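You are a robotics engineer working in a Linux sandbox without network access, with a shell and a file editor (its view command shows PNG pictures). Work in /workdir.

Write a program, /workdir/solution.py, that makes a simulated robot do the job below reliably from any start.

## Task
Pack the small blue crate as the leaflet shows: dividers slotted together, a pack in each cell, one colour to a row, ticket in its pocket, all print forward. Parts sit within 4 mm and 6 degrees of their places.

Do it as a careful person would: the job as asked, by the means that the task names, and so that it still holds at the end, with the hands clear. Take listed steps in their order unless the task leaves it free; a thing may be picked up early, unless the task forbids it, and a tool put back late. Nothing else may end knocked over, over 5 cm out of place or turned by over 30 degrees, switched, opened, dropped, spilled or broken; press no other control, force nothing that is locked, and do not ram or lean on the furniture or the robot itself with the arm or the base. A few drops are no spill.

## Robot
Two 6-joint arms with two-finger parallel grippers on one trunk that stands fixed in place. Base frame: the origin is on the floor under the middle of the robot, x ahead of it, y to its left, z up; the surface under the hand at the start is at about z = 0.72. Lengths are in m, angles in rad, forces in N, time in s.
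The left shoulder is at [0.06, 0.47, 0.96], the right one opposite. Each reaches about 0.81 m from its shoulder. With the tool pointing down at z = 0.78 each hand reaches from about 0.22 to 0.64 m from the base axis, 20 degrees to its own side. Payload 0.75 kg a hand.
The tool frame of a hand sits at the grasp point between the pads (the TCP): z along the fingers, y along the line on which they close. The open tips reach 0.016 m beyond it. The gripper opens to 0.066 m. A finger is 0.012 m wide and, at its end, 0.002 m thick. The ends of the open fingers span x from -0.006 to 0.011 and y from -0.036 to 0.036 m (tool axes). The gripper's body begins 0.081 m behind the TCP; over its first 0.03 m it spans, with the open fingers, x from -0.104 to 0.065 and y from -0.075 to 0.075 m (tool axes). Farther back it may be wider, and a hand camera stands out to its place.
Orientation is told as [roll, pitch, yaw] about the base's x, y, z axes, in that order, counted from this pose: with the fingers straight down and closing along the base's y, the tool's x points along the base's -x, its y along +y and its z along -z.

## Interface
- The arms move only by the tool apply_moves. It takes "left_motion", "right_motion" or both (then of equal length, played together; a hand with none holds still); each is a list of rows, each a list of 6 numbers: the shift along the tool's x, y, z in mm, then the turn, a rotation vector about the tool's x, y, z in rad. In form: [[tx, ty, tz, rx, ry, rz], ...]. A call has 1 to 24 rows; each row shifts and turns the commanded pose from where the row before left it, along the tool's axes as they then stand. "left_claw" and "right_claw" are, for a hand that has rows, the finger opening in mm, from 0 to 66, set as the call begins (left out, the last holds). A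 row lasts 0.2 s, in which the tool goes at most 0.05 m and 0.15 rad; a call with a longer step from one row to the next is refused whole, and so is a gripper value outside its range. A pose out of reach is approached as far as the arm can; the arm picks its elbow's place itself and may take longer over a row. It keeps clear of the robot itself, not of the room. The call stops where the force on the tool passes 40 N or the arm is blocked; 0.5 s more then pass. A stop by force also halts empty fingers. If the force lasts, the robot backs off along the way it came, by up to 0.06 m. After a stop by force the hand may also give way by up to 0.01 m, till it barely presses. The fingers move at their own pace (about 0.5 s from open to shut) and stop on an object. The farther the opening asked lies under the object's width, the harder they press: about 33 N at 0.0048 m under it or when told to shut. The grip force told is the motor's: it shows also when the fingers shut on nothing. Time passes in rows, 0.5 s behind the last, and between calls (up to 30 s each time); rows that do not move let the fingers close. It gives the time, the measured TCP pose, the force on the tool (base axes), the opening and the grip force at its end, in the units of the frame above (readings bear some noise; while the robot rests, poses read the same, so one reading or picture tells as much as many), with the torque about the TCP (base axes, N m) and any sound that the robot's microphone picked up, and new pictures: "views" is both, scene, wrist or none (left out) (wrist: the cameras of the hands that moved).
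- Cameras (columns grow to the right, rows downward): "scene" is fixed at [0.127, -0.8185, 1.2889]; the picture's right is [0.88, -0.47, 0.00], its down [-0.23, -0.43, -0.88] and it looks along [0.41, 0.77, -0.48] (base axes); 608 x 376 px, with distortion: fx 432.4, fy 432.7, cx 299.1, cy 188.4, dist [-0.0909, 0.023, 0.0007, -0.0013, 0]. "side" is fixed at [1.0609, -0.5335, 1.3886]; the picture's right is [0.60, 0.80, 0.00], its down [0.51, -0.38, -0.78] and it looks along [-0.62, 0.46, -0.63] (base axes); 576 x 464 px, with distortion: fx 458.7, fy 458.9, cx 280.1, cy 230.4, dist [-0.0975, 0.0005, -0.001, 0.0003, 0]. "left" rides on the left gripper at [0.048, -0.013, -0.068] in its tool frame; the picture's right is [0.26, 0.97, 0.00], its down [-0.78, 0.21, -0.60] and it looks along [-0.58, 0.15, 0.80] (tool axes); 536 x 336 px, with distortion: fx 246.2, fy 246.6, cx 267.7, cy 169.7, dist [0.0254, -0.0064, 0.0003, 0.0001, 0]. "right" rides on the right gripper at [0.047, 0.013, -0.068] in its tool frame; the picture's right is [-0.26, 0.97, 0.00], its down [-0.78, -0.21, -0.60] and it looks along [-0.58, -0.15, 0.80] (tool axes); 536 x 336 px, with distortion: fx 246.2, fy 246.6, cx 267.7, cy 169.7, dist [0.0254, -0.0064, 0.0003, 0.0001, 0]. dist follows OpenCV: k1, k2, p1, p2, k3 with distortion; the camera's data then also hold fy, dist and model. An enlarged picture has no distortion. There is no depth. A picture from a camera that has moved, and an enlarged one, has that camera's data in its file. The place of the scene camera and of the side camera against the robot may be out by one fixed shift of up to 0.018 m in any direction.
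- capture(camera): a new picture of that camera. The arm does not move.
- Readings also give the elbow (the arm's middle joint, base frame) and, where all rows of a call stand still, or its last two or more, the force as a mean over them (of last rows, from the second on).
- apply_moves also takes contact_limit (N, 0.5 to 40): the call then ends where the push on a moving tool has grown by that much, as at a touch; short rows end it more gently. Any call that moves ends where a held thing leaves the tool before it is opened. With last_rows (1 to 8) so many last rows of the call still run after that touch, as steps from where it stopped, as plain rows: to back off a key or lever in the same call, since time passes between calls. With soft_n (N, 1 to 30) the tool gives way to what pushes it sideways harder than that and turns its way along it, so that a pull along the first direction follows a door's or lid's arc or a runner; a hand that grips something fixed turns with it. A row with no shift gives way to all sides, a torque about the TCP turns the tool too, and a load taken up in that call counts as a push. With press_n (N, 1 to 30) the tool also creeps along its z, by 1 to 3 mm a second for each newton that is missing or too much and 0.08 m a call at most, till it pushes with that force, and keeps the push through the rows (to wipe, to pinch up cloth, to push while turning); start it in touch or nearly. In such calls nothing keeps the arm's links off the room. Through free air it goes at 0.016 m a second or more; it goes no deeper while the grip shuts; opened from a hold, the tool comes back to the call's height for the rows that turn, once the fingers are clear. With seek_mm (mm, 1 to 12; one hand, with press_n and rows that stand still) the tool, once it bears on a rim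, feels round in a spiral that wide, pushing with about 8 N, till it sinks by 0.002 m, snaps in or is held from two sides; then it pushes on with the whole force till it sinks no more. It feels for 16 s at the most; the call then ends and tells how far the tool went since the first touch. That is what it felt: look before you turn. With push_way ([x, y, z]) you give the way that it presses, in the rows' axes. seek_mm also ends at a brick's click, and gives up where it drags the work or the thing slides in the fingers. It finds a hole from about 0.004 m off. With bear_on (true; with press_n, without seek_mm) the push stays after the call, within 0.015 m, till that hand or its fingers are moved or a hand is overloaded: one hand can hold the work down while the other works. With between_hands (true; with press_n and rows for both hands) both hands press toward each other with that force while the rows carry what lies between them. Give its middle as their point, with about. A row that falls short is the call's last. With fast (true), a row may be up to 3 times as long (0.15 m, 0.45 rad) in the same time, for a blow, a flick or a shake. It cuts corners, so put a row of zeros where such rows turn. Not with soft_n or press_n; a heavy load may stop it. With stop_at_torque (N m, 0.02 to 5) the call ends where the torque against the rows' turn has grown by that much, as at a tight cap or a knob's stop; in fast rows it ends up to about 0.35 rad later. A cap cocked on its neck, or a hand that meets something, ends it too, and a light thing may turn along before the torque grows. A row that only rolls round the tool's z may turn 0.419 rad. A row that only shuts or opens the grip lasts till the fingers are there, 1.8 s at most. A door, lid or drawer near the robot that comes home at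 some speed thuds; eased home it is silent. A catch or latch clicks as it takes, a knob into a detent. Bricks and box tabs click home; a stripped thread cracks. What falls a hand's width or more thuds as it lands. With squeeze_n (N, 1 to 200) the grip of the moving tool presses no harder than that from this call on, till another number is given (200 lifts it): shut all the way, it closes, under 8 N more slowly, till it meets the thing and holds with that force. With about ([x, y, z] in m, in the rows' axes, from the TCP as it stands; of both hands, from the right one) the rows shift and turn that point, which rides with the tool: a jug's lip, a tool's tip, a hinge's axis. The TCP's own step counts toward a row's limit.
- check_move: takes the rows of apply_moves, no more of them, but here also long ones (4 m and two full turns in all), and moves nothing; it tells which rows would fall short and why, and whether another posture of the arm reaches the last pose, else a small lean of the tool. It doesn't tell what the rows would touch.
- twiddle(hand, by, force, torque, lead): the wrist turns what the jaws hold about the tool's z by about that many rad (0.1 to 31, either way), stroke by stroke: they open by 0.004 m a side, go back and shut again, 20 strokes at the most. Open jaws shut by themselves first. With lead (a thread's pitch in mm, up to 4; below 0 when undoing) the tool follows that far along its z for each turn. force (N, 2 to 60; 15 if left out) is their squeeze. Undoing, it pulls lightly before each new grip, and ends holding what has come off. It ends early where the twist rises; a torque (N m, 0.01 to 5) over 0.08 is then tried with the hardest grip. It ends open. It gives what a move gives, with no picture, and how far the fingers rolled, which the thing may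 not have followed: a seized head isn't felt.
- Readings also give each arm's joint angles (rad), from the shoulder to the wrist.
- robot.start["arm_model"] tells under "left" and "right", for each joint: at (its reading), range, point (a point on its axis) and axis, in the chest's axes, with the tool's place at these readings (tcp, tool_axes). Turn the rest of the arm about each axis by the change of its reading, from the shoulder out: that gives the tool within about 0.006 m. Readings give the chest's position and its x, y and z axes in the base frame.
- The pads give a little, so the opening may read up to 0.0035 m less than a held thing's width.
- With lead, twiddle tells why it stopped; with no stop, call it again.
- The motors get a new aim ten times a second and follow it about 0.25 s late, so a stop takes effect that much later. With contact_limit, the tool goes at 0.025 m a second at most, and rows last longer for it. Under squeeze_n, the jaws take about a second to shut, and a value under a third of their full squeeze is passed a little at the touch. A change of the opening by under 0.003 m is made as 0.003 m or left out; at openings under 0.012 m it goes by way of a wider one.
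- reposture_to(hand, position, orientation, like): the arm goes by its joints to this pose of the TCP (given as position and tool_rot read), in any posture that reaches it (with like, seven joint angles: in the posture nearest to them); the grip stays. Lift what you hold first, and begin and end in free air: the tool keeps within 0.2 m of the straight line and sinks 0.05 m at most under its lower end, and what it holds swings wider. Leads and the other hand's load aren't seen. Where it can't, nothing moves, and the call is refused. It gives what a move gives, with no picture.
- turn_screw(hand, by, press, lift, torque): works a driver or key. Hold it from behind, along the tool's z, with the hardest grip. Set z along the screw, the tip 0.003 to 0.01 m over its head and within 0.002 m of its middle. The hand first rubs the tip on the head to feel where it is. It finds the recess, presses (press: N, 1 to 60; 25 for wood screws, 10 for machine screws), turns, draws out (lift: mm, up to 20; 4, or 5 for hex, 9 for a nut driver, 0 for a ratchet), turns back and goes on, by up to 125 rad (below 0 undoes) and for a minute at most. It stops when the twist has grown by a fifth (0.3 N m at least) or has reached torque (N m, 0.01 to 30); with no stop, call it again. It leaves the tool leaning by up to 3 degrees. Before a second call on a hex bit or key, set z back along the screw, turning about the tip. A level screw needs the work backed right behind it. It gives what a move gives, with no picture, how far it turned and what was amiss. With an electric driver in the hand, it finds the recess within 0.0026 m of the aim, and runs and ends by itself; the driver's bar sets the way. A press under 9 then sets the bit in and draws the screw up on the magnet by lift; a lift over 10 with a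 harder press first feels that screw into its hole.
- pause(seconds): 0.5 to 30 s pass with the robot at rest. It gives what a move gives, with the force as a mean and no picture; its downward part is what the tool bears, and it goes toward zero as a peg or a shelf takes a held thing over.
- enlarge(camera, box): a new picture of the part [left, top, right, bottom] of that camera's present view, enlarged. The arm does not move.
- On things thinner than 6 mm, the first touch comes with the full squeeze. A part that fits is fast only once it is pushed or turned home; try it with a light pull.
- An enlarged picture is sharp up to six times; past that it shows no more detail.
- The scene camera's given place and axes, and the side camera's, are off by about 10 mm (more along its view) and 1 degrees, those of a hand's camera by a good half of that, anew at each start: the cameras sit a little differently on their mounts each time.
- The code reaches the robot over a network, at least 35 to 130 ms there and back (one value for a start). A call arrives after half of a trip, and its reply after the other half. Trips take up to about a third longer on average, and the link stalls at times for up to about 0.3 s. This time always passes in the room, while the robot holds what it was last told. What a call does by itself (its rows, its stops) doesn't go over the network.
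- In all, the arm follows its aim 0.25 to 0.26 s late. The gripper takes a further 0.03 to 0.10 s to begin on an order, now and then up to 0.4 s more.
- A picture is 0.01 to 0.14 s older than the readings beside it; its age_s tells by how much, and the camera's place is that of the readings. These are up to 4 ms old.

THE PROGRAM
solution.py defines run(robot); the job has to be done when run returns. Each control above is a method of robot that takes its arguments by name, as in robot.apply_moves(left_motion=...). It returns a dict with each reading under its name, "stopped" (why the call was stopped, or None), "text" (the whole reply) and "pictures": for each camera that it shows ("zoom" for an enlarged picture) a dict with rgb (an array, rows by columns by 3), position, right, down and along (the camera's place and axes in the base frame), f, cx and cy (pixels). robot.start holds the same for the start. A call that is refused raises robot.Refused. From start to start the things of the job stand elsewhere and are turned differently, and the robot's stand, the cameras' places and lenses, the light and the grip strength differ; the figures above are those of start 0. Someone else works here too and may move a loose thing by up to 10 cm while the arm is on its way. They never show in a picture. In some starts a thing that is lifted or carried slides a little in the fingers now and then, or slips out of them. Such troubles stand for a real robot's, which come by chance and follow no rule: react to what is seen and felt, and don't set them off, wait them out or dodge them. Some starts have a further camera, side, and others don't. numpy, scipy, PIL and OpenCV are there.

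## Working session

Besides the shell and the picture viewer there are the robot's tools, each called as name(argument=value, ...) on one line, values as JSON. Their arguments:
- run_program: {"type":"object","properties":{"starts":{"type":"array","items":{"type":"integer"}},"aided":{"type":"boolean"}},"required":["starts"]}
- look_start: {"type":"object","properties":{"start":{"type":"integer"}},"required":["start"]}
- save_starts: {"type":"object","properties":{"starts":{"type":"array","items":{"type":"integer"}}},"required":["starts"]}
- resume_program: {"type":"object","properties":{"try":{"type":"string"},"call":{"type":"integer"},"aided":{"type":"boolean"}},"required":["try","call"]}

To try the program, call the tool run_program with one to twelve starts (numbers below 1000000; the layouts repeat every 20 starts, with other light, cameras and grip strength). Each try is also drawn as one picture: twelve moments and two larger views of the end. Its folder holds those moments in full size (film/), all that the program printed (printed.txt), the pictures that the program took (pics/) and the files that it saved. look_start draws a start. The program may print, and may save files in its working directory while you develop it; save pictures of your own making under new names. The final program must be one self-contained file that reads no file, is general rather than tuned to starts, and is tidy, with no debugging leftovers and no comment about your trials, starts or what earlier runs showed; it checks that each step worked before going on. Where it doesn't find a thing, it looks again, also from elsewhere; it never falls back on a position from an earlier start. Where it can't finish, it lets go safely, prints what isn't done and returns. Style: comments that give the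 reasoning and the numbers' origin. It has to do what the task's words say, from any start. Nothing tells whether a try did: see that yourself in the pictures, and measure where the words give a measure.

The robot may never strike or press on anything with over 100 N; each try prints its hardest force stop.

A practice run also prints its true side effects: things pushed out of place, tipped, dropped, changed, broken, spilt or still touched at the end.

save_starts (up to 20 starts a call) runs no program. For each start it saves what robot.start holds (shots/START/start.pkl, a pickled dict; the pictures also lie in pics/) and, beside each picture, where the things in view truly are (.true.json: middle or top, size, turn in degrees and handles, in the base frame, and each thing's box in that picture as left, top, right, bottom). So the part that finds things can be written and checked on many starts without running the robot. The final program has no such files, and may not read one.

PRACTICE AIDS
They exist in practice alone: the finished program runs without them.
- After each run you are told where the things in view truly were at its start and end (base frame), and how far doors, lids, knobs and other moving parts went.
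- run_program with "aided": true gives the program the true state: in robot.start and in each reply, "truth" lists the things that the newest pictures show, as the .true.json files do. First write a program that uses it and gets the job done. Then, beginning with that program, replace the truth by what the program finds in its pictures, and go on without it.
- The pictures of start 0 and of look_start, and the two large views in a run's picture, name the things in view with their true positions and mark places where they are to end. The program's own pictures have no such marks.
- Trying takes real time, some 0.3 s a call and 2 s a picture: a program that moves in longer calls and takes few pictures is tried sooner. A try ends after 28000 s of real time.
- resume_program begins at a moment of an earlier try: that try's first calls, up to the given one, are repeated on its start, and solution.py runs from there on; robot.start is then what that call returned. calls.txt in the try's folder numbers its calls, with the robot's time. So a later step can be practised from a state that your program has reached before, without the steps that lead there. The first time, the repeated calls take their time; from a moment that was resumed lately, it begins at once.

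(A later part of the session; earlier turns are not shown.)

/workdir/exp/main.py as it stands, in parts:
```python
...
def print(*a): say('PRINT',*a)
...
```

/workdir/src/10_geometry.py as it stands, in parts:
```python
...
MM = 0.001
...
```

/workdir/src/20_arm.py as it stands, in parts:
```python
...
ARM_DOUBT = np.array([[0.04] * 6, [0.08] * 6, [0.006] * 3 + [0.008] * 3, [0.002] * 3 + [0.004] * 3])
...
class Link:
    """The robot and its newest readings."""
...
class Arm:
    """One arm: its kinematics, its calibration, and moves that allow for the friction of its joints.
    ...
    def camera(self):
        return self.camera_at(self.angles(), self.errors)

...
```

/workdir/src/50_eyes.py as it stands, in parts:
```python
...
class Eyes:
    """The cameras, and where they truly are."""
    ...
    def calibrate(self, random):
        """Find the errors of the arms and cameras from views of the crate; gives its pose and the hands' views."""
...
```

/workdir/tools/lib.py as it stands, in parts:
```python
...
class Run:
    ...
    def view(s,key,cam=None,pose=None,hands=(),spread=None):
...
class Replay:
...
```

run_program(starts=[213,214,215,216,217,218,219,232,500003,731205,999998,123456])

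```text
start 213: the program ran to its end; ended at 1844 s after 1063 calls; force stops 0; side effects: none; picture: runs/022_start213/film.png
truly, at the start (base frame, m): small crate middle [0.418, -0.087, 0.764], turned -163.0 degrees; long divider middle [0.457, -0.276, 0.765], turned 1.0 degrees; short divider middle [0.459, -0.356, 0.765], turned 1.0 degrees; long divider middle [0.458, -0.316, 0.765], turned 1.0 degrees; short divider middle [0.459, -0.396, 0.765], turned 1.0 degrees; order ticket middle [0.46, -0.437, 0.766], turned 1.0 degrees; garlic pack middle [0.397, 0.309, 0.794], turned -81.0 degrees; garlic pack middle [0.493, 0.218, 0.794], turned -80.0 degrees; garlic pack middle [0.302, 0.401, 0.794], turned -83.0 degrees; salted pack middle [0.455, 0.428, 0.794], turned -77.0 degrees; salted pack middle [0.339, 0.19, 0.794], turned -78.0 degrees; salted pack middle [0.378, 0.415, 0.794], turned -80.0 degrees; chilli pack middle [0.32, 0.296, 0.794], turned -77.0 degrees; chilli pack middle [0.416, 0.204, 0.794], turned -83.0 degrees; chilli pack middle [0.474, 0.323, 0.794], turned -78.0 degrees; flavour tray middle [0.397, 0.309, 0.727], turned -80.0 degrees
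truly, at the end (base frame, m): small crate middle [0.417, -0.087, 0.764], turned -163.0 degrees; long divider middle [0.411, -0.067, 0.761], turned -163.0 degrees; short divider middle [0.375, -0.105, 0.761], turned -73.0 degrees; long divider middle [0.426, -0.116, 0.761], turned -163.0 degrees; short divider middle [0.462, -0.078, 0.761], turned -73.0 degrees; order ticket middle [0.393, -0.009, 0.796], turned -163.0 degrees; garlic pack middle [0.433, -0.14, 0.794], turned -163.0 degrees; garlic pack middle [0.521, -0.112, 0.794], turned -163.0 degrees; garlic pack middle [0.344, -0.166, 0.794], turned -163.0 degrees; salted pack middle [0.33, -0.119, 0.794], turned -163.0 degrees; salted pack middle [0.506, -0.064, 0.794], turned -163.0 degrees; salted pack middle [0.417, -0.092, 0.794], turned -164.0 degrees; chilli pack middle [0.49, -0.015, 0.794], turned -163.0 degrees; chilli pack middle [0.402, -0.041, 0.794], turned -163.0 degrees; chilli pack middle [0.313, -0.07, 0.794], turned -163.0 degrees; bench scale tare button middle [0.524, 0.579, 0.747], slid to -0.0 (shut 0.0, open 0.002)
truly, parts that move: bench scale tare button slides from 0 (shut) to 2 (open) mm: -0 at the start, -0 to -0 on the way, -0 at the end
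[530]    judged green pack OFF 2.1 -1.8 0.6 -0.0 0.0 -0.3 0.79 0.71/390
[1063] PRINT The crate is packed.

start 214: the program ran to its end; ended at 1376 s after 853 calls; force stops 0; side effects: none; picture: runs/022_start214/film.png
truly, at the start (base frame, m): small crate middle [0.403, -0.053, 0.764], turned -85.0 degrees; long divider middle [0.385, -0.273, 0.765], turned 7.0 degrees; short divider middle [0.395, -0.352, 0.765], turned 7.0 degrees; long divider middle [0.39, -0.313, 0.765], turned 7.0 degrees; short divider middle [0.4, -0.392, 0.765], turned 7.0 degrees; order ticket middle [0.405, -0.432, 0.766], turned 7.0 degrees; garlic pack middle [0.344, 0.276, 0.794], turned -85.0 degrees; garlic pack middle [0.434, 0.179, 0.794], turned -83.0 degrees; garlic pack middle [0.254, 0.373, 0.794], turned -86.0 degrees; salted pack middle [0.409, 0.391, 0.794], turned -80.0 degrees; salted pack middle [0.279, 0.161, 0.794], turned -82.0 degrees; salted pack middle [0.332, 0.382, 0.794], turned -83.0 degrees; chilli pack middle [0.267, 0.267, 0.794], turned -80.0 degrees; chilli pack middle [0.356, 0.17, 0.794], turned -86.0 degrees; chilli pack middle [0.421, 0.285, 0.794], turned -82.0 degrees; flavour tray middle [0.344, 0.276, 0.727], turned -83.0 degrees
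truly, at the end (base frame, m): small crate middle [0.403, -0.053, 0.764], turned -85.0 degrees; long divider middle [0.382, -0.055, 0.761], turned -85.0 degrees; short divider middle [0.412, -0.099, 0.761], turned 5.0 degrees; long divider middle [0.433, -0.051, 0.761], turned -85.0 degrees; short divider middle [0.404, -0.008, 0.761], turned -175.0 degrees; order ticket middle [0.322, -0.061, 0.796], turned -85.0 degrees; garlic pack middle [0.457, -0.049, 0.794], turned -85.0 degrees; garlic pack middle [0.465, -0.142, 0.794], turned -85.0 degrees; garlic pack middle [0.45, 0.042, 0.794], turned -85.0 degrees; salted pack middle [0.416, -0.147, 0.794], turned -85.0 degrees; salted pack middle [0.4, 0.039, 0.794], turned -85.0 degrees; salted pack middle [0.407, -0.053, 0.794], turned -85.0 degrees; chilli pack middle [0.349, 0.035, 0.794], turned -85.0 degrees; chilli pack middle [0.363, -0.149, 0.794], turned -85.0 degrees; chilli pack middle [0.355, -0.057, 0.794], turned -85.0 degrees; bench scale tare button middle [0.474, 0.579, 0.747], slid to -0.0 (shut 0.0, open 0.002)
truly, parts that move: bench scale tare button slides from 0 (shut) to 2 (open) mm: -0 at the start, -0 to -0 on the way, -0 at the end
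[533]    judged yellow pack OFF -1.0 -2.7 0.4 -0.1 0.2 0.1 0.86 0.60/345
[853] PRINT The crate is packed.

start 215: the program ran to its end; ended at 1478 s after 939 calls; force stops 0; side effects: none; picture: runs/022_start215/film.png
truly, at the start (base frame, m): small crate middle [0.446, -0.06, 0.764], turned 177.0 degrees; long divider middle [0.419, -0.28, 0.765], turned 6.0 degrees; short divider middle [0.427, -0.36, 0.765], turned 6.0 degrees; long divider middle [0.423, -0.32, 0.765], turned 6.0 degrees; short divider middle [0.431, -0.4, 0.765], turned 6.0 degrees; order ticket middle [0.435, -0.44, 0.766], turned 6.0 degrees; garlic pack middle [0.394, 0.276, 0.794], turned -85.0 degrees; garlic pack middle [0.484, 0.179, 0.794], turned -83.0 degrees; garlic pack middle [0.304, 0.373, 0.794], turned -86.0 degrees; salted pack middle [0.459, 0.391, 0.794], turned -80.0 degrees; salted pack middle [0.329, 0.161, 0.794], turned -82.0 degrees; salted pack middle [0.382, 0.382, 0.794], turned -83.0 degrees; chilli pack middle [0.317, 0.267, 0.794], turned -80.0 degrees; chilli pack middle [0.406, 0.17, 0.794], turned -86.0 degrees; chilli pack middle [0.471, 0.285, 0.794], turned -82.0 degrees; flavour tray middle [0.394, 0.276, 0.727], turned -83.0 degrees
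truly, at the end (base frame, m): small crate middle [0.446, -0.06, 0.764], turned 177.0 degrees; long divider middle [0.445, -0.09, 0.761], turned 178.0 degrees; short divider middle [0.492, -0.067, 0.761], turned -93.0 degrees; long divider middle [0.447, -0.039, 0.761], turned 178.0 degrees; short divider middle [0.401, -0.063, 0.761], turned -92.0 degrees; order ticket middle [0.45, 0.021, 0.796], turned 178.0 degrees; garlic pack middle [0.536, -0.12, 0.794], turned 178.0 degrees; garlic pack middle [0.352, -0.111, 0.794], turned 178.0 degrees; garlic pack middle [0.444, -0.115, 0.794], turned 178.0 degrees; salted pack middle [0.354, -0.06, 0.794], turned 177.0 degrees; salted pack middle [0.538, -0.069, 0.794], turned 178.0 degrees; salted pack middle [0.447, -0.066, 0.794], turned 178.0 degrees; chilli pack middle [0.539, -0.017, 0.794], turned 178.0 degrees; chilli pack middle [0.356, -0.01, 0.794], turned 177.0 degrees; chilli pack middle [0.449, -0.013, 0.794], turned 178.0 degrees; divider stand middle [0.427, -0.361, 0.734], turned -84.0 degrees
truly, parts that move: bench scale tare button slides from 0 (shut) to 2 (open) mm: -0 at the start, -0 to -0 on the way, -0 at the end
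[366]    judged green pack OFF -1.5 2.5 0.3 0.0 -0.1 -0.3 0.83 0.75/251
[536]    judged green pack OFF -0.6 2.8 0.4 0.2 0.1 0.2 0.86 0.77/474
[939] PRINT The crate is packed.

start 216: the program ran to its end; ended at 1226 s after 786 calls; force stops 0; side effects: none; picture: runs/022_start216/film.png
truly, at the start (base frame, m): small crate middle [0.361, -0.01, 0.764], turned -83.0 degrees; long divider middle [0.387, -0.22, 0.765], turned -1.0 degrees; short divider middle [0.386, -0.3, 0.765], turned -1.0 degrees; long divider middle [0.387, -0.26, 0.765], turned -1.0 degrees; short divider middle [0.385, -0.34, 0.765], turned -1.0 degrees; order ticket middle [0.384, -0.38, 0.766], turned -1.0 degrees; garlic pack middle [0.343, 0.329, 0.794], turned -84.0 degrees; garlic pack middle [0.433, 0.233, 0.794], turned -83.0 degrees; garlic pack middle [0.252, 0.426, 0.794], turned -86.0 degrees; salted pack middle [0.407, 0.445, 0.794], turned -80.0 degrees; salted pack middle [0.279, 0.213, 0.794], turned -81.0 degrees; salted pack middle [0.329, 0.435, 0.794], turned -83.0 degrees; chilli pack middle [0.265, 0.32, 0.794], turned -80.0 degrees; chilli pack middle [0.356, 0.223, 0.794], turned -86.0 degrees; chilli pack middle [0.42, 0.339, 0.794], turned -81.0 degrees; flavour tray middle [0.343, 0.329, 0.727], turned -83.0 degrees
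truly, at the end (base frame, m): small crate middle [0.362, -0.011, 0.764], turned -83.0 degrees; long divider middle [0.341, -0.013, 0.761], turned 97.0 degrees; short divider middle [0.361, 0.036, 0.761], turned -173.0 degrees; long divider middle [0.392, -0.007, 0.761], turned -83.0 degrees; short divider middle [0.372, -0.056, 0.761], turned -173.0 degrees; order ticket middle [0.278, -0.021, 0.796], turned -83.0 degrees; garlic pack middle [0.428, -0.097, 0.794], turned -84.0 degrees; garlic pack middle [0.406, 0.086, 0.794], turned -83.0 degrees; garlic pack middle [0.418, -0.005, 0.794], turned -83.0 degrees; salted pack middle [0.378, -0.103, 0.794], turned -83.0 degrees; salted pack middle [0.367, -0.011, 0.794], turned -83.0 degrees; salted pack middle [0.356, 0.08, 0.794], turned -83.0 degrees; chilli pack middle [0.317, -0.018, 0.794], turned -83.0 degrees; chilli pack middle [0.327, -0.106, 0.794], turned -83.0 degrees; chilli pack middle [0.304, 0.074, 0.794], turned -83.0 degrees; bench scale tare button middle [0.474, 0.629, 0.747], slid to -0.0 (shut 0.0, open 0.002)
truly, parts that move: bench scale tare button slides from 0 (shut) to 2 (open) mm: -0 at the start, -0 to -0 on the way, -0 at the end
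[650]    judged red pack OFF 3.1 0.4 0.2 -0.1 -0.2 0.0 0.79 0.69/252
[786] PRINT The crate is packed.

start 217: the program ran to its end; ended at 1318 s after 847 calls; force stops 0; side effects: none; picture: runs/022_start217/film.png
truly, at the start (base frame, m): small crate middle [0.364, -0.132, 0.764], turned -7.0 degrees; long divider middle [0.411, -0.311, 0.765], turned 4.0 degrees; short divider middle [0.417, -0.391, 0.765], turned 4.0 degrees; long divider middle [0.414, -0.351, 0.765], turned 4.0 degrees; short divider middle [0.42, -0.431, 0.765], turned 4.0 degrees; order ticket middle [0.423, -0.472, 0.766], turned 4.0 degrees; garlic pack middle [0.343, 0.248, 0.794], turned -82.0 degrees; garlic pack middle [0.437, 0.156, 0.794], turned -80.0 degrees; garlic pack middle [0.248, 0.34, 0.794], turned -83.0 degrees; salted pack middle [0.401, 0.366, 0.794], turned -77.0 degrees; salted pack middle [0.284, 0.129, 0.794], turned -79.0 degrees; salted pack middle [0.325, 0.353, 0.794], turned -80.0 degrees; chilli pack middle [0.266, 0.235, 0.794], turned -77.0 degrees; chilli pack middle [0.361, 0.142, 0.794], turned -83.0 degrees; chilli pack middle [0.419, 0.261, 0.794], turned -79.0 degrees; flavour tray middle [0.343, 0.248, 0.727], turned -80.0 degrees
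truly, at the end (base frame, m): small crate middle [0.333, -0.028, 0.764], turned 0.0 degrees; long divider middle [0.332, 0.002, 0.761], turned 0.0 degrees; short divider middle [0.287, -0.023, 0.761], turned 90.0 degrees; long divider middle [0.333, -0.049, 0.761], turned 0.0 degrees; short divider middle [0.379, -0.023, 0.761], turned -90.0 degrees; order ticket middle [0.332, -0.111, 0.796], turned 0.0 degrees; garlic pack middle [0.332, 0.028, 0.794], turned 1.0 degrees; garlic pack middle [0.424, 0.028, 0.794], turned 0.0 degrees; garlic pack middle [0.241, 0.028, 0.794], turned 0.0 degrees; salted pack middle [0.24, -0.023, 0.794], turned 0.0 degrees; salted pack middle [0.331, -0.023, 0.794], turned 0.0 degrees; salted pack middle [0.425, -0.023, 0.794], turned 0.0 degrees; chilli pack middle [0.428, -0.075, 0.794], turned 0.0 degrees; chilli pack middle [0.24, -0.074, 0.794], turned 1.0 degrees; chilli pack middle [0.333, -0.074, 0.794], turned 0.0 degrees; stiff open pouch middle [0.475, 0.76, 0.815], turned -95.0 degrees
truly, parts that move: bench scale power button slides from 0 (shut) to 2 (open) mm: -0 at the start, -0 to -0 on the way, -0 at the end
[737]    judged red pack OFF 0.8 -2.5 0.5 -0.1 -0.1 -0.8 0.91 0.82/506
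[847] PRINT The crate is packed.

start 218: the program ran to its end; ended at 1234 s after 755 calls; force stops 0; side effects: none; picture: runs/022_start218/film.png
truly, at the start (base frame, m): small crate middle [0.409, 0.029, 0.764], turned 8.0 degrees; long divider middle [0.454, -0.228, 0.765], turned -11.0 degrees; short divider middle [0.439, -0.307, 0.765], turned -11.0 degrees; long divider middle [0.446, -0.267, 0.765], turned -11.0 degrees; short divider middle [0.431, -0.346, 0.765], turned -11.0 degrees; order ticket middle [0.423, -0.386, 0.766], turned -11.0 degrees; garlic pack middle [0.394, 0.326, 0.794], turned -85.0 degrees; garlic pack middle [0.484, 0.229, 0.794], turned -83.0 degrees; garlic pack middle [0.304, 0.423, 0.794], turned -86.0 degrees; salted pack middle [0.459, 0.441, 0.794], turned -80.0 degrees; salted pack middle [0.329, 0.211, 0.794], turned -82.0 degrees; salted pack middle [0.382, 0.432, 0.794], turned -83.0 degrees; chilli pack middle [0.317, 0.317, 0.794], turned -80.0 degrees; chilli pack middle [0.394, 0.221, 0.794], turned -91.0 degrees; chilli pack middle [0.471, 0.335, 0.794], turned -82.0 degrees; flavour tray middle [0.394, 0.326, 0.727], turned -83.0 degrees
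truly, at the end (base frame, m): small crate middle [0.408, 0.029, 0.764], turned 7.0 degrees; long divider middle [0.404, 0.059, 0.761], turned -173.0 degrees; short divider middle [0.454, 0.041, 0.761], turned -83.0 degrees; long divider middle [0.411, 0.009, 0.761], turned -173.0 degrees; short divider middle [0.363, 0.029, 0.761], turned -83.0 degrees; order ticket middle [0.418, -0.054, 0.796], turned 7.0 degrees; garlic pack middle [0.401, 0.084, 0.794], turned 8.0 degrees; garlic pack middle [0.311, 0.073, 0.794], turned 8.0 degrees; garlic pack middle [0.494, 0.096, 0.794], turned 7.0 degrees; salted pack middle [0.499, 0.046, 0.794], turned 8.0 degrees; salted pack middle [0.407, 0.034, 0.794], turned 7.0 degrees; salted pack middle [0.316, 0.023, 0.794], turned 7.0 degrees; chilli pack middle [0.414, -0.017, 0.794], turned 8.0 degrees; chilli pack middle [0.324, -0.029, 0.794], turned 8.0 degrees; chilli pack middle [0.505, -0.006, 0.794], turned 7.0 degrees; bench scale tare button middle [0.524, 0.629, 0.747], slid to -0.0 (shut 0.0, open 0.002)
truly, parts that move: bench scale tare button slides from 0 (shut) to 2 (open) mm: -0 at the start, -0 to -0 on the way, -0 at the end
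[755] PRINT The crate is packed.

start 219: the program ran to its end; ended at 1364 s after 858 calls; force stops 0; side effects: none; picture: runs/022_start219/film.png
truly, at the start (base frame, m): small crate middle [0.424, 0.014, 0.764], turned -177.0 degrees; long divider middle [0.426, -0.169, 0.765], turned 3.0 degrees; short divider middle [0.43, -0.249, 0.765], turned 3.0 degrees; long divider middle [0.428, -0.209, 0.765], turned 3.0 degrees; short divider middle [0.432, -0.289, 0.765], turned 3.0 degrees; order ticket middle [0.434, -0.33, 0.766], turned 3.0 degrees; garlic pack middle [0.399, 0.399, 0.794], turned -78.0 degrees; garlic pack middle [0.499, 0.313, 0.794], turned -77.0 degrees; garlic pack middle [0.298, 0.486, 0.794], turned -80.0 degrees; salted pack middle [0.45, 0.521, 0.794], turned -74.0 degrees; salted pack middle [0.347, 0.277, 0.794], turned -75.0 degrees; salted pack middle [0.374, 0.504, 0.794], turned -77.0 degrees; chilli pack middle [0.323, 0.382, 0.794], turned -74.0 degrees; chilli pack middle [0.423, 0.295, 0.794], turned -80.0 degrees; chilli pack middle [0.474, 0.417, 0.794], turned -75.0 degrees; flavour tray middle [0.399, 0.399, 0.727], turned -77.0 degrees
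truly, at the end (base frame, m): small crate middle [0.404, 0.0, 0.764], turned -178.0 degrees; long divider middle [0.405, -0.03, 0.761], turned -179.0 degrees; short divider middle [0.358, -0.005, 0.761], turned -89.0 degrees; long divider middle [0.404, 0.021, 0.761], turned -179.0 degrees; short divider middle [0.45, -0.004, 0.761], turned -89.0 degrees; order ticket middle [0.402, 0.081, 0.796], turned -178.0 degrees; garlic pack middle [0.406, -0.055, 0.794], turned -179.0 degrees; garlic pack middle [0.497, -0.055, 0.794], turned -179.0 degrees; garlic pack middle [0.315, -0.059, 0.794], turned -179.0 degrees; salted pack middle [0.313, -0.007, 0.794], turned -178.0 degrees; salted pack middle [0.498, -0.004, 0.794], turned -179.0 degrees; salted pack middle [0.404, -0.005, 0.794], turned -179.0 degrees; chilli pack middle [0.494, 0.048, 0.794], turned -179.0 degrees; chilli pack middle [0.403, 0.046, 0.794], turned -179.0 degrees; chilli pack middle [0.311, 0.043, 0.794], turned -179.0 degrees; flavour tray middle [0.399, 0.399, 0.727], turned -77.0 degrees
truly, parts that move: bench scale tare button slides from 0 (shut) to 2 (open) mm: -0 at the start, -0 to -0 on the way, -0 at the end
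[858] PRINT The crate is packed.

start 232: the program ran to its end; ended at 1292 s after 842 calls; force stops 0; side effects: none; picture: runs/022_start232/film.png
truly, at the start (base frame, m): small crate middle [0.348, -0.026, 0.764], turned -174.0 degrees; long divider middle [0.365, -0.272, 0.765], turned 10.0 degrees; short divider middle [0.378, -0.351, 0.765], turned 10.0 degrees; long divider middle [0.371, -0.312, 0.765], turned 10.0 degrees; short divider middle [0.384, -0.39, 0.765], turned 10.0 degrees; order ticket middle [0.391, -0.431, 0.766], turned 10.0 degrees; garlic pack middle [0.336, 0.302, 0.794], turned -76.0 degrees; garlic pack middle [0.439, 0.22, 0.794], turned -74.0 degrees; garlic pack middle [0.232, 0.384, 0.794], turned -77.0 degrees; salted pack middle [0.382, 0.426, 0.794], turned -71.0 degrees; salted pack middle [0.289, 0.178, 0.794], turned -73.0 degrees; salted pack middle [0.307, 0.405, 0.794], turned -74.0 degrees; chilli pack middle [0.26, 0.281, 0.794], turned -71.0 degrees; chilli pack middle [0.364, 0.199, 0.794], turned -77.0 degrees; chilli pack middle [0.411, 0.323, 0.794], turned -73.0 degrees; flavour tray middle [0.336, 0.302, 0.727], turned -74.0 degrees
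truly, at the end (base frame, m): small crate middle [0.348, -0.026, 0.764], turned -174.0 degrees; long divider middle [0.351, -0.056, 0.761], turned -174.0 degrees; short divider middle [0.303, -0.034, 0.761], turned -84.0 degrees; long divider middle [0.347, -0.005, 0.761], turned -174.0 degrees; short divider middle [0.394, -0.025, 0.761], turned -84.0 degrees; order ticket middle [0.339, 0.056, 0.796], turned -175.0 degrees; garlic pack middle [0.354, -0.082, 0.794], turned -174.0 degrees; garlic pack middle [0.263, -0.09, 0.794], turned -174.0 degrees; garlic pack middle [0.445, -0.072, 0.794], turned -174.0 degrees; salted pack middle [0.257, -0.04, 0.794], turned -174.0 degrees; salted pack middle [0.348, -0.03, 0.794], turned -174.0 degrees; salted pack middle [0.44, -0.023, 0.794], turned -174.0 degrees; chilli pack middle [0.434, 0.028, 0.794], turned -174.0 degrees; chilli pack middle [0.251, 0.011, 0.794], turned -174.0 degrees; chilli pack middle [0.343, 0.019, 0.794], turned -174.0 degrees; bench scale tare button middle [0.474, 0.579, 0.747], slid to -0.0 (shut 0.0, open 0.002)
truly, parts that move: bench scale tare button slides from 0 (shut) to 2 (open) mm: -0 at the start, -0 to -0 on the way, -0 at the end
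[842] PRINT The crate is packed.

start 500003: the program ran to its end; ended at 1378 s after 888 calls; force stops 0; side effects: none; picture: runs/022_start500003/film.png
truly, at the start (base frame, m): small crate middle [0.553, 0.045, 0.764], turned -83.0 degrees; long divider middle [0.526, -0.178, 0.765], turned 5.0 degrees; short divider middle [0.532, -0.258, 0.765], turned 5.0 degrees; long divider middle [0.529, -0.218, 0.765], turned 5.0 degrees; short divider middle [0.536, -0.297, 0.765], turned 5.0 degrees; order ticket middle [0.539, -0.338, 0.766], turned 5.0 degrees; garlic pack middle [0.481, 0.4, 0.794], turned -73.0 degrees; garlic pack middle [0.588, 0.323, 0.794], turned -72.0 degrees; garlic pack middle [0.373, 0.477, 0.794], turned -75.0 degrees; salted pack middle [0.521, 0.526, 0.794], turned -69.0 degrees; salted pack middle [0.44, 0.274, 0.794], turned -70.0 degrees; salted pack middle [0.447, 0.502, 0.794], turned -72.0 degrees; chilli pack middle [0.407, 0.376, 0.794], turned -69.0 degrees; chilli pack middle [0.514, 0.299, 0.794], turned -75.0 degrees; chilli pack middle [0.555, 0.425, 0.794], turned -70.0 degrees; flavour tray middle [0.481, 0.4, 0.727], turned -72.0 degrees
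truly, at the end (base frame, m): small crate middle [0.444, -0.005, 0.764], turned -77.0 degrees; long divider middle [0.474, 0.003, 0.761], turned 103.0 degrees; short divider middle [0.46, -0.048, 0.761], turned 13.0 degrees; long divider middle [0.425, -0.009, 0.761], turned 103.0 degrees; short divider middle [0.439, 0.041, 0.761], turned 13.0 degrees; order ticket middle [0.365, -0.024, 0.796], turned -77.0 degrees; garlic pack middle [0.499, 0.008, 0.794], turned -77.0 degrees; garlic pack middle [0.477, 0.099, 0.794], turned -77.0 degrees; garlic pack middle [0.519, -0.082, 0.794], turned -77.0 degrees; salted pack middle [0.428, 0.084, 0.794], turned -77.0 degrees; salted pack middle [0.448, -0.003, 0.794], turned -77.0 degrees; salted pack middle [0.47, -0.092, 0.794], turned -77.0 degrees; chilli pack middle [0.422, -0.105, 0.794], turned -76.0 degrees; chilli pack middle [0.399, -0.014, 0.794], turned -77.0 degrees; chilli pack middle [0.377, 0.075, 0.794], turned -77.0 degrees; flavour tray middle [0.481, 0.4, 0.727], turned -72.0 degrees
truly, parts that move: bench scale tare button slides from 0 (shut) to 2 (open) mm: -0 at the start, -0 to -0 on the way, -0 at the end
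[888] PRINT The crate is packed.

start 731205: the program ran to its end; ended at 1652 s after 1053 calls; force stops 0; side effects: none; picture: runs/022_start731205/film.png
truly, at the start (base frame, m): small crate middle [0.471, -0.201, 0.764], turned 4.0 degrees; long divider middle [0.512, -0.365, 0.765], turned -8.0 degrees; short divider middle [0.5, -0.444, 0.765], turned -8.0 degrees; long divider middle [0.506, -0.405, 0.765], turned -8.0 degrees; short divider middle [0.494, -0.484, 0.765], turned -8.0 degrees; order ticket middle [0.489, -0.524, 0.766], turned -8.0 degrees; garlic pack middle [0.438, 0.184, 0.794], turned -82.0 degrees; garlic pack middle [0.533, 0.092, 0.794], turned -80.0 degrees; garlic pack middle [0.342, 0.276, 0.794], turned -83.0 degrees; salted pack middle [0.496, 0.303, 0.794], turned -77.0 degrees; salted pack middle [0.379, 0.066, 0.794], turned -79.0 degrees; salted pack middle [0.419, 0.29, 0.794], turned -80.0 degrees; chilli pack middle [0.361, 0.171, 0.794], turned -77.0 degrees; chilli pack middle [0.456, 0.079, 0.794], turned -83.0 degrees; chilli pack middle [0.514, 0.198, 0.794], turned -79.0 degrees; flavour tray middle [0.438, 0.184, 0.727], turned -80.0 degrees
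truly, at the end (base frame, m): small crate middle [0.471, -0.201, 0.764], turned 4.0 degrees; long divider middle [0.469, -0.171, 0.761], turned -176.0 degrees; short divider middle [0.517, -0.193, 0.761], turned -86.0 degrees; long divider middle [0.472, -0.221, 0.761], turned -176.0 degrees; short divider middle [0.425, -0.2, 0.761], turned -86.0 degrees; order ticket middle [0.477, -0.282, 0.796], turned 4.0 degrees; garlic pack middle [0.559, -0.138, 0.794], turned 4.0 degrees; garlic pack middle [0.375, -0.152, 0.794], turned 4.0 degrees; garlic pack middle [0.469, -0.146, 0.794], turned 4.0 degrees; salted pack middle [0.38, -0.203, 0.794], turned 4.0 degrees; salted pack middle [0.563, -0.189, 0.794], turned 4.0 degrees; salted pack middle [0.472, -0.197, 0.794], turned 4.0 degrees; chilli pack middle [0.566, -0.24, 0.794], turned 4.0 degrees; chilli pack middle [0.383, -0.253, 0.794], turned 4.0 degrees; chilli pack middle [0.476, -0.248, 0.794], turned 4.0 degrees; stiff open pouch middle [0.575, 0.71, 0.815], turned -95.0 degrees
[818]    judged red pack OFF 3.0 0.8 -0.1 -0.0 0.0 0.0 0.81 0.66/270
[1053] PRINT The crate is packed.

start 999998: the program ran to its end; ended at 1241 s after 839 calls; force stops 0; side effects: none; picture: runs/022_start999998/film.png
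truly, at the start (base frame, m): small crate middle [0.409, 0.029, 0.764], turned 8.0 degrees; long divider middle [0.454, -0.228, 0.765], turned -11.0 degrees; short divider middle [0.439, -0.307, 0.765], turned -11.0 degrees; long divider middle [0.446, -0.267, 0.765], turned -11.0 degrees; short divider middle [0.431, -0.346, 0.765], turned -11.0 degrees; order ticket middle [0.423, -0.386, 0.766], turned -11.0 degrees; garlic pack middle [0.394, 0.326, 0.794], turned -85.0 degrees; garlic pack middle [0.484, 0.229, 0.794], turned -83.0 degrees; garlic pack middle [0.304, 0.423, 0.794], turned -86.0 degrees; salted pack middle [0.459, 0.441, 0.794], turned -80.0 degrees; salted pack middle [0.329, 0.211, 0.794], turned -82.0 degrees; salted pack middle [0.382, 0.432, 0.794], turned -83.0 degrees; chilli pack middle [0.317, 0.317, 0.794], turned -80.0 degrees; chilli pack middle [0.394, 0.221, 0.794], turned -91.0 degrees; chilli pack middle [0.471, 0.335, 0.794], turned -82.0 degrees; flavour tray middle [0.394, 0.326, 0.727], turned -83.0 degrees
truly, at the end (base frame, m): small crate middle [0.41, 0.028, 0.764], turned 7.0 degrees; long divider middle [0.406, 0.058, 0.761], turned -173.0 degrees; short divider middle [0.363, 0.026, 0.761], turned -83.0 degrees; long divider middle [0.412, 0.007, 0.761], turned -173.0 degrees; short divider middle [0.454, 0.038, 0.761], turned -83.0 degrees; order ticket middle [0.421, -0.055, 0.796], turned 8.0 degrees; garlic pack middle [0.404, 0.083, 0.794], turned 8.0 degrees; garlic pack middle [0.31, 0.072, 0.794], turned 7.0 degrees; garlic pack middle [0.494, 0.094, 0.794], turned 7.0 degrees; salted pack middle [0.318, 0.021, 0.794], turned 7.0 degrees; salted pack middle [0.408, 0.032, 0.794], turned 7.0 degrees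; salted pack middle [0.499, 0.044, 0.794], turned 7.0 degrees; chilli pack middle [0.414, -0.018, 0.794], turned 8.0 degrees; chilli pack middle [0.324, -0.029, 0.794], turned 8.0 degrees; chilli pack middle [0.506, -0.007, 0.794], turned 7.0 degrees; bench scale tare button middle [0.524, 0.629, 0.747], slid to -0.0 (shut 0.0, open 0.002)
truly, parts that move: bench scale tare button slides from 0 (shut) to 2 (open) mm: -0 at the start, -0 to -0 on the way, -0 at the end
[521]    judged yellow pack OFF -2.1 -2.4 0.5 -0.1 0.0 0.4 0.88 0.73/344
[839] PRINT The crate is packed.

start 123456: the program ran to its end; ended at 1178 s after 763 calls; force stops 0; side effects: none; picture: runs/022_start123456/film.png
truly, at the start (base frame, m): small crate middle [0.361, -0.01, 0.764], turned -83.0 degrees; long divider middle [0.387, -0.22, 0.765], turned -1.0 degrees; short divider middle [0.386, -0.3, 0.765], turned -1.0 degrees; long divider middle [0.387, -0.26, 0.765], turned -1.0 degrees; short divider middle [0.385, -0.34, 0.765], turned -1.0 degrees; order ticket middle [0.384, -0.38, 0.766], turned -1.0 degrees; garlic pack middle [0.343, 0.329, 0.794], turned -84.0 degrees; garlic pack middle [0.433, 0.233, 0.794], turned -83.0 degrees; garlic pack middle [0.252, 0.426, 0.794], turned -86.0 degrees; salted pack middle [0.407, 0.445, 0.794], turned -80.0 degrees; salted pack middle [0.279, 0.213, 0.794], turned -81.0 degrees; salted pack middle [0.329, 0.435, 0.794], turned -83.0 degrees; chilli pack middle [0.265, 0.32, 0.794], turned -80.0 degrees; chilli pack middle [0.356, 0.223, 0.794], turned -86.0 degrees; chilli pack middle [0.42, 0.339, 0.794], turned -81.0 degrees; flavour tray middle [0.343, 0.329, 0.727], turned -83.0 degrees
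truly, at the end (base frame, m): small crate middle [0.362, -0.01, 0.764], turned -83.0 degrees; long divider middle [0.341, -0.012, 0.761], turned 98.0 degrees; short divider middle [0.361, 0.036, 0.761], turned -173.0 degrees; long divider middle [0.392, -0.006, 0.761], turned -82.0 degrees; short divider middle [0.373, -0.054, 0.761], turned -173.0 degrees; order ticket middle [0.281, -0.02, 0.796], turned -82.0 degrees; garlic pack middle [0.405, 0.088, 0.794], turned -82.0 degrees; garlic pack middle [0.418, -0.003, 0.794], turned -83.0 degrees; garlic pack middle [0.429, -0.096, 0.794], turned -83.0 degrees; salted pack middle [0.356, 0.081, 0.794], turned -82.0 degrees; salted pack middle [0.367, -0.009, 0.794], turned -82.0 degrees; salted pack middle [0.378, -0.1, 0.794], turned -83.0 degrees; chilli pack middle [0.317, -0.016, 0.794], turned -83.0 degrees; chilli pack middle [0.327, -0.105, 0.794], turned -83.0 degrees; chilli pack middle [0.304, 0.076, 0.794], turned -83.0 degrees; flavour tray middle [0.343, 0.329, 0.727], turned -83.0 degrees
truly, parts that move: bench scale tare button slides from 0 (shut) to 2 (open) mm: -0 at the start, -0 to -0 on the way, -0 at the end
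[763] PRINT The crate is packed.
```

```bash
cd /workdir/tools; python margins.py 022; cat moved.py; grep -n -B6 -A3 "CRATE LOST" ../runs/018_start183/log.txt | cut -c1-150 | head -40
```

```text
456 stand (0.7, 57, 533) cnt 41 shift 3.2@263 held (0.69, 124, 422) slip (8, 2, 557) 2 print 0.25 ['True 0.70 55 ', 'True 0.78 3 '] final 9 2.3 lost 0
213 stand (0.66, 77, 1047) cnt 33 shift 2.6@85 held (0.71, 413, 166) slip (12, 2, 282) 2 print 0.28 ['True 0.72 3 ', 'True 0.66 52 '] final 9 2.6 lost 0
214 stand (0.71, 50, 597) cnt 35 shift 2.2@795 held (0.58, 116, 359) slip (4, 0, 821) 1 print 0.27 ['True 0.74 8 ', 'True 0.68 52 '] final 9 2.3 lost 0
215 stand (0.68, 55, 646) cnt 45 shift 2.7@879 held (0.67, 98, 851) slip (8, 0, 775) 2 print 0.25 ['True 0.85 3 ', 'True 0.75 3 '] final 9 1.7 lost 0
216 stand (0.53, 38, 729) cnt 38 shift 6.0@729 held (0.71, 120, 460) slip (4, 0, 131) 2 print 0.25 ['True 0.70 52 ', 'True 0.70 3 '] final 9 2.6 lost 0
217 stand (0.63, 49, 601) cnt 40 shift 2.8@785 held (0.7, 132, 672) slip (4, 0, 672) 1 print 0.39 ['True 0.75 10 ', 'True 0.64 52 '] final 9 2.9 lost 0
218 stand (0.52, 25, 269) cnt 25 shift 4.3@697 held (0.65, 303, 129) slip (3, 1, 183) 1 print 0.28 ['True 0.79 10 ', 'True 0.67 52 '] final 9 2.0 lost 0
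219 stand (0.56, 32, 297) cnt 32 shift 2.8@842 held (0.71, 89, 801) slip (5, 0, 612) 1 print 0.27 ['True 0.69 52 ', 'True 0.84 3 '] final 9 2.4 lost 1
232 stand (0.74, 58, 562) cnt 43 shift 2.7@782 held (0.6, 157, 791) slip (9, 1, 243) 1 print 0.3 ['True 0.80 3 ', 'True 0.76 3 '] final 9 1.5 lost 0
003 stand (0.64, 51, 593) cnt 43 shift 3.6@296 held (0.76, 108, 746) slip (7, 1, 562) 23 print 0.3 ['True 0.70 10 ', 'True 0.77 3 '] final 9 1.9 lost 0
205 stand (0.6, 282, 135) cnt 38 shift 2.0@635 held (0.68, 176, 868) slip (11, 1, 403) 1 print 0.3 ['True 0.75 3 ', 'True 0.74 6 '] final 9 1.6 lost 0
998 stand (0.63, 51, 596) cnt 42 shift 2.3@520 held (0.63, 121, 706) slip (3, 0, 742) 1 print 0.32 ['True 0.81 10 ', 'True 0.68 52 '] final 9 1.8 lost 1
from lib import *
for nm in sys.argv[1:]:
  for d in sorted(glob.glob(f'/workdir/runs/*{nm}*')):
    R=Run(d.split('/')[-1]); S=R.D['states'][0]; TT=true_things(R.start)
    T=true_pose([t for t in TT if t['name']=='small crate'][0]); tr=truth_in(R,S['crate'])
    e=[min(np.linalg.norm((p-q)[:2,3]) for kk,q in tr if kk is KINDS[k])*1000 for k,p,h in S['parts']]
    print(R.start,'crate',sh(inverse(T)@S['crate'])[[0,1,5]],'parts',len(e),'max %.0f'%max(e),R.D['cams'][-1])
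8-[79]    print red pack -0.44
9-[79]    print red pack -0.77
10-[82]    print ticket 0.63
11-[82] shift left 562.0 44.7 720.0 0.0 0.0 -83.3 -> 442.0 -3.3 720.0 0.0 0.0 -83.3 -75.0 -80.5 82.0 0.0 180.0 0.0
12-[98]    now 445.7 1.8 720.0 0.0 0.0 -82.5
13-[98] shift left 445.7 1.8 720.0 0.0 0.0 -82.5 -> 445.7 -10.2 720.0 0.0 0.0 -82.5 -142.0 0.0 82.0 127.3 -127.3 0.0
14:[103] CRATE LOST 0.09/96 0.14/33
15:[103] CRATE LOST 0.15/205 0.05/31
16-[103] PRINT Setback: the crate has been moved.
17-[126]    print green pack -0.63
18-[126]    print green pack -0.31
```

```bash
cd /workdir/tools; python moved.py 021 022; grep -h -B2 -A2 "CRATE LOST" ../runs/022_start219/log.txt ../runs/022_start999998/log.txt | cut -c1-150; sed -n 27,30p ../runs/018_start183/log.txt | cut -c1-150; python - <<'EOF'
from lib import *
R=Run('018_start183')
for n,name,k,r in R.D['calls']:
    if 82<=n<=103 and name=='apply_moves': print(n,r['time_s'],[a for a in k],r['left_position'],r['left_grip_width'])
EOF
```

```text
200 crate [ 2.37 -6.75 -0.11] parts 14 max 3 side
201 crate [ 1.88 -0.6   0.21] parts 14 max 4 side
202 crate [4.18 5.62 0.3 ] parts 14 max 3 side
204 crate [ 4.08 -0.41 -0.23] parts 14 max 4 side
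205 crate [-4.02  4.59  0.67] parts 14 max 3 side
206 crate [ 2.92  1.05 -1.01] parts 14 max 3 side
207 crate [9.82 2.64 1.35] parts 14 max 3 side
208 crate [ 3.74  0.43 -0.71] parts 14 max 2 side
209 crate [-4.26  0.7  -0.63] parts 14 max 3 side
210 crate [ 0.98 -0.09  0.16] parts 14 max 3 side
211 crate [2.61 1.67 0.23] parts 14 max 4 side
223 crate [ 2.18  4.15 -0.4 ] parts 14 max 3 side
123456 crate [-0.07  3.63 -0.14] parts 14 max 1 side
213 crate [-9.5  -0.16  0.27] parts 14 max 1 side
214 crate [-1.8  -0.18  0.02] parts 14 max 2 side
215 crate [-6.43  2.6   0.25] parts 14 max 4 side
216 crate [ 0.81  4.03 -0.25] parts 14 max 3 side
217 crate [-4.    0.17 -0.14] parts 14 max 2 side
218 crate [ 2.14 -0.87 -0.93] parts 14 max 5 side
219 crate [ 1.69 -0.28 -0.38] parts 14 max 7 side
232 crate [ 1.3   2.42 -0.38] parts 14 max 2 side
500003 crate [ 1.49  3.26 -0.41] parts 14 max 2 side
731205 crate [-4.48  6.12  0.79] parts 14 max 3 side
999998 crate [ 3.81  0.73 -0.77] parts 14 max 4 side
[59] fixed scene True 0.69 52
[59] fixed side True 0.84 3
[78] CRATE LOST 0.47/344 0.62/481 422.5 9.7 720.0 0.0 0.0 -177.4
[78]    print green pack 0.72
[80]    print green pack 0.52
--
[58] fixed scene True 0.81 10
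[58] fixed side True 0.68 52
[77] CRATE LOST 0.57/325 0.56/498 412.1 34.7 720.0 0.0 0.0 7.2
[79]    print green pack 0.45
[79]    print green pack 0.40
[128] PRINT Setback: no hand can take a long divider to its place.
[149]    print green pack -0.64
[149]    print green pack -0.32
[153]    print green pack -0.64
83 205.2 ['right_motion'] [0.3157, 0.5472, 1.0583] 0.0659
84 206.8 ['left_motion', 'left_claw'] [0.3157, 0.5472, 1.0581] 0.03
85 211.0 ['left_motion'] [0.4715, 0.115, 0.9692] 0.03
86 214.6 ['left_motion'] [0.4706, 0.1161, 0.8581] 0.03
89 217.7 ['left_motion'] [0.4709, 0.1163, 0.7992] 0.03
90 219.3 ['left_motion', 'left_claw'] [0.4709, 0.1164, 0.7993] 0.0063
91 224.7 ['left_motion'] [0.4095, 0.0936, 0.7987] 0.0063
92 230.1 ['left_motion'] [0.3543, 0.072, 0.7984] 0.0063
93 230.9 ['left_motion'] [0.354, 0.0719, 0.7984] 0.0063
94 232.6 ['left_motion'] [0.3543, 0.072, 0.7984] 0.0059
95 234.2 ['left_motion', 'left_claw'] [0.3544, 0.0724, 0.7981] 0.03
96 238.8 ['left_motion'] [0.3536, 0.072, 0.9623] 0.03
99 247.8 ['right_motion'] [0.3529, 0.0722, 0.9621] 0.03
100 252.2 ['left_motion'] [0.4211, 0.1473, 0.964] 0.03
101 255.6 ['left_motion'] [0.4221, 0.148, 0.8591] 0.03
```

```bash
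cd /workdir/tools; sed -n 1,60p lib.py | cut -c1-220; python - <<'EOF'
from lib import *
o=[]
for d in sorted(glob.glob('/workdir/runs/02[12]_*')+glob.glob('/workdir/runs/01[78]_*')):
    R=Run(d.split('/')[-1]); A=R.D['states'][0]['arms']; e=np.array([A[h][0]/ARM_DOUBT for h in A])
    o.append('%.1f/%.1f/%.1f'%(abs(e).max(),np.linalg.norm(e),np.linalg.norm(e[:,3])))
print(' '.join(o))
EOF
```

```text
import glob,pickle,json,time,sys,types
for _f in sorted(glob.glob('/workdir/src/*.py')): exec(compile(open(_f).read(),_f,'exec'))
np.set_printoptions(precision=2,suppress=True,linewidth=190)
I4=np.eye(4)
def sh(M): v=untwist(M); return np.round(np.r_[v[:3]*1000,np.degrees(v[3:])],2)
def told(p):
    U,_,V=np.linalg.svd(np.column_stack([p['right'],p['down'],p['along']])); return frame(p['position'],U@V)
def loadpic(f):
    p=json.load(open(f[:-4]+'.json')); p['rgb']=cv2.imread(f)[...,::-1].copy(); return p
def draw(view,fits,s=1.5,txt=''):
    im=cv2.resize(view.rgb.astype(np.uint8),None,fx=s,fy=s,interpolation=cv2.INTER_CUBIC)
    for F in fits:
        if F is None: continue
        k=np.array([v is view for v in F.edges.view],bool)
        for p,e in zip(view.project(apply(F.pose,F.edges.points[k])),F.matched[k]): cv2.circle(im,tuple(np.round(((p+.5)*s-.5)*8).astype(int)),8,(0,255,0) if e else (255,0,255),-1,cv2.LINE_AA,3)
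    cv2.putText(im,txt,(3,14),0,.5,(0,255,255),1)
    return im
def grid(ims,cols,f='/workdir/v/a.png'):
    h=max(i.shape[0] for i in ims); w=max(i.shape[1] for i in ims)
    P=[np.pad(i,((0,h-i.shape[0]),(0,w-i.shape[1]),(0,0))) for i in ims]
    while len(P)%cols: P.append(np.zeros_like(P[0]))
    cv2.imwrite(f,np.vstack([np.hstack(P[i:i+cols]) for i in range(0,len(P),cols)])[...,::-1])
def true_things(s):
    th={}
    for f in glob.glob(f'/workdir/shots/{s%20}/pics/*.true.json'):
        for t in json.load(open(f))['things']: th[(t['name'],tuple(t['centre']))]=t
    return list(th.values())
def true_pose(t):
    return frame([*t['centre'][:2],t['foot_top_z'][0]],[0,0,t['yaw']*DEG])@frame([0,.0045*(t['name']=='small crate'),0])
class Run:
    def __init__(s,name):
        s.dir=sorted(glob.glob(f'/workdir/runs/*{name}'))[-1]; s.start=int(s.dir.split('start')[1]); s.D=pickle.load(open(s.dir+'/dbg.pkl','rb')); s.calls=s.D['calls']; s.fits=s.D['fits']
    def pic(s,key):
        if key[0]==0: return loadpic(f'{s.dir}/pics/000_{key[1]}.png')
        fs=sorted((int(f.split('/')[-1].split('_')[0]),f) for f in glob.glob(s.dir+'/pics/*.png')); fs=[f for n,f in fs if n]
        f=fs[list(s.D['views']).index(key)]; assert key[1] in f.split('/')[-1]; return loadpic(f)
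    def opening(s,n,h): return [c[3][h+'_grip_width'] for c in s.calls[:n] if h+'_grip_width' in c[3]][-1]
    def view(s,key,cam=None,pose=None,hands=(),spread=None):
        c,p0,tools=s.D['views'][key]; v=View(c,s.pic(key),p0); v.key=key
        if not hasattr(s,'arms'): s.link=Link(Replay(s)); s.arms={h:Arm(s.link,h) for h in tools}
        s.link.readings.update([c[3] for c in s.calls[:key[0]] if 'left_position' in c[3]][-1])
        for h,t in tools.items():
            v.add_limb(fingers(round(s.opening(key[0],h)/MM)) if h==c else HAND,t)
            for a,b in zip((UPPER_ARM,FOREARM),s.arms[h].links(s.arms[h].angles())) if h!=c else (): v.add_limb(a,b)
        if pose is not None: v.pose=pose
        if spread is not None: v.spread=spread
        return v
    def refit(s,f,**k):
        views=[s.view(*v) for v in f['views']]
        a=dict(shape=eval(f['shape']),pose=f['pose'],spread=f['spread'],reaches=f['reaches'],others=[(eval(n),p) for n,p in f['others'] if n]); a.update(k)
        return views,fit(views,**a)
class Replay:
    Refused=KeyError
    def __init__(s,R):
        s.R=R; s.i=0
        s.start=dict(R.D.get('start') or pickle.load(open(f'/workdir/shots/{R.start%20}/start.pkl','rb')))
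        if 'start' in R.D: s.start['pictures']={c:R.pic((0,c)) for c in R.D['cams']}
    def nxt(s,name):
        C=s.R.calls
        if name=='apply_moves':
2.4/4.4/0.6 1.2/2.6/0.8 1.8/3.5/0.4 1.3/2.6/0.7 1.2/3.3/0.9 1.7/2.9/0.7 2.0/3.8/1.4 1.3/2.7/0.9 1.5/3.4/1.2 1.3/2.8/1.1 1.2/3.0/0.7 1.5/2.8/1.1 1.8/3.3/1.2 1.8/4.1/1.0 1.7/3.9/0.6 2.0/4.3/1.3 0.9/2.3/0.4 1.1/2.9/1.3 2.4/4.0/0.6 1.9/2.7/1.3 2.3/3.9/0.8 1.1/2.4/0.6 1.7/4.4/1.0 1.9/4.4/1.1 2.0/4.7/1.2 1.0/2.8/0.8 2.5/3.3/0.8 1.7/3.2/1.4 2.1/3.8/1.2 1.7/3.3/1.1 1.5/3.2/1.6 1.5/3.8/1.5 2.4/4.0/1.1 2.1/3.5/0.7 1.5/3.6/1.3 2.5/4.1/1.4 1.7/3.3/0.8 1.6/3.3/0.9 1.1/2.6/1.1 1.2/2.6/1.4 1.8/3.9/0.9 1.4/2.5/1.0
```

```bash
cd /workdir/tools; cat > z2.py <<'EOF'
from lib import *
R=Run(sys.argv[1]); keys=[k for k,v in R.D['views'].items() if v[0] in('left','right')][:22]
for d in eval(sys.argv[2]):
    L=Link(Replay(R)); arms={h:Arm(L,h) for h in('right','left')}; E=Eyes(L,arms); E.fixed={}; it=iter(keys)
    shift=np.r_[d,0]*MM; arms['left'].shoulder=arms['left'].shoulder+shift
    def look(cam,points=None):
        k=next(it); v=R.view(k); L.readings.update(R.link.readings); L.readings['left_position']=np.add(L.readings['left_position'],shift); assert v.camera==cam; v.pose=arms[cam].camera(); return v
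    E.look=look; E.park=lambda a:0; E.first_sight=lambda:R.D['states'][0]['crate']; E.calibration_poses=lambda *a:[0]*11
    for a in arms.values(): a.travel=lambda p:0
    try: E.calibrate(None); res='accepted'
    except Trouble as t: res=str(t)
    e=np.array([a.errors/ARM_DOUBT for a in arms.values()]); print(d,res,'%.1f/%.1f/%.1f'%(abs(e).max(),np.linalg.norm(e),np.linalg.norm(e[:,3])),flush=True)
EOF
(timeout 560 python z2.py 022_start214 "[(0,0),(12,0),(0,20),(30,0),(0,50),(70,70)]" > /tmp/a.txt 2>&1 & timeout 560 python z2.py 022_start217 "[(0,12),(20,0),(0,30),(-50,0),(0,-100)]" > /tmp/b.txt 2>&1; wait); cat /tmp/a.txt /tmp/b.txt
```

```text
(0, 0) accepted 2.4/4.0/1.1
(12, 0) accepted 2.4/4.0/1.1
(0, 20) accepted 2.1/5.2/3.5
(30, 0) accepted 2.4/4.0/1.1
(0, 50) accepted 2.9/6.5/4.8
(70, 70) accepted 3.1/7.5/4.8
(0, 12) accepted 2.7/4.6/2.4
(20, 0) accepted 2.5/4.1/1.4
(0, 30) accepted 3.2/6.0/4.6
(-50, 0) accepted 2.5/4.6/1.3
(0, -100) accepted 3.1/8.3/4.6
```

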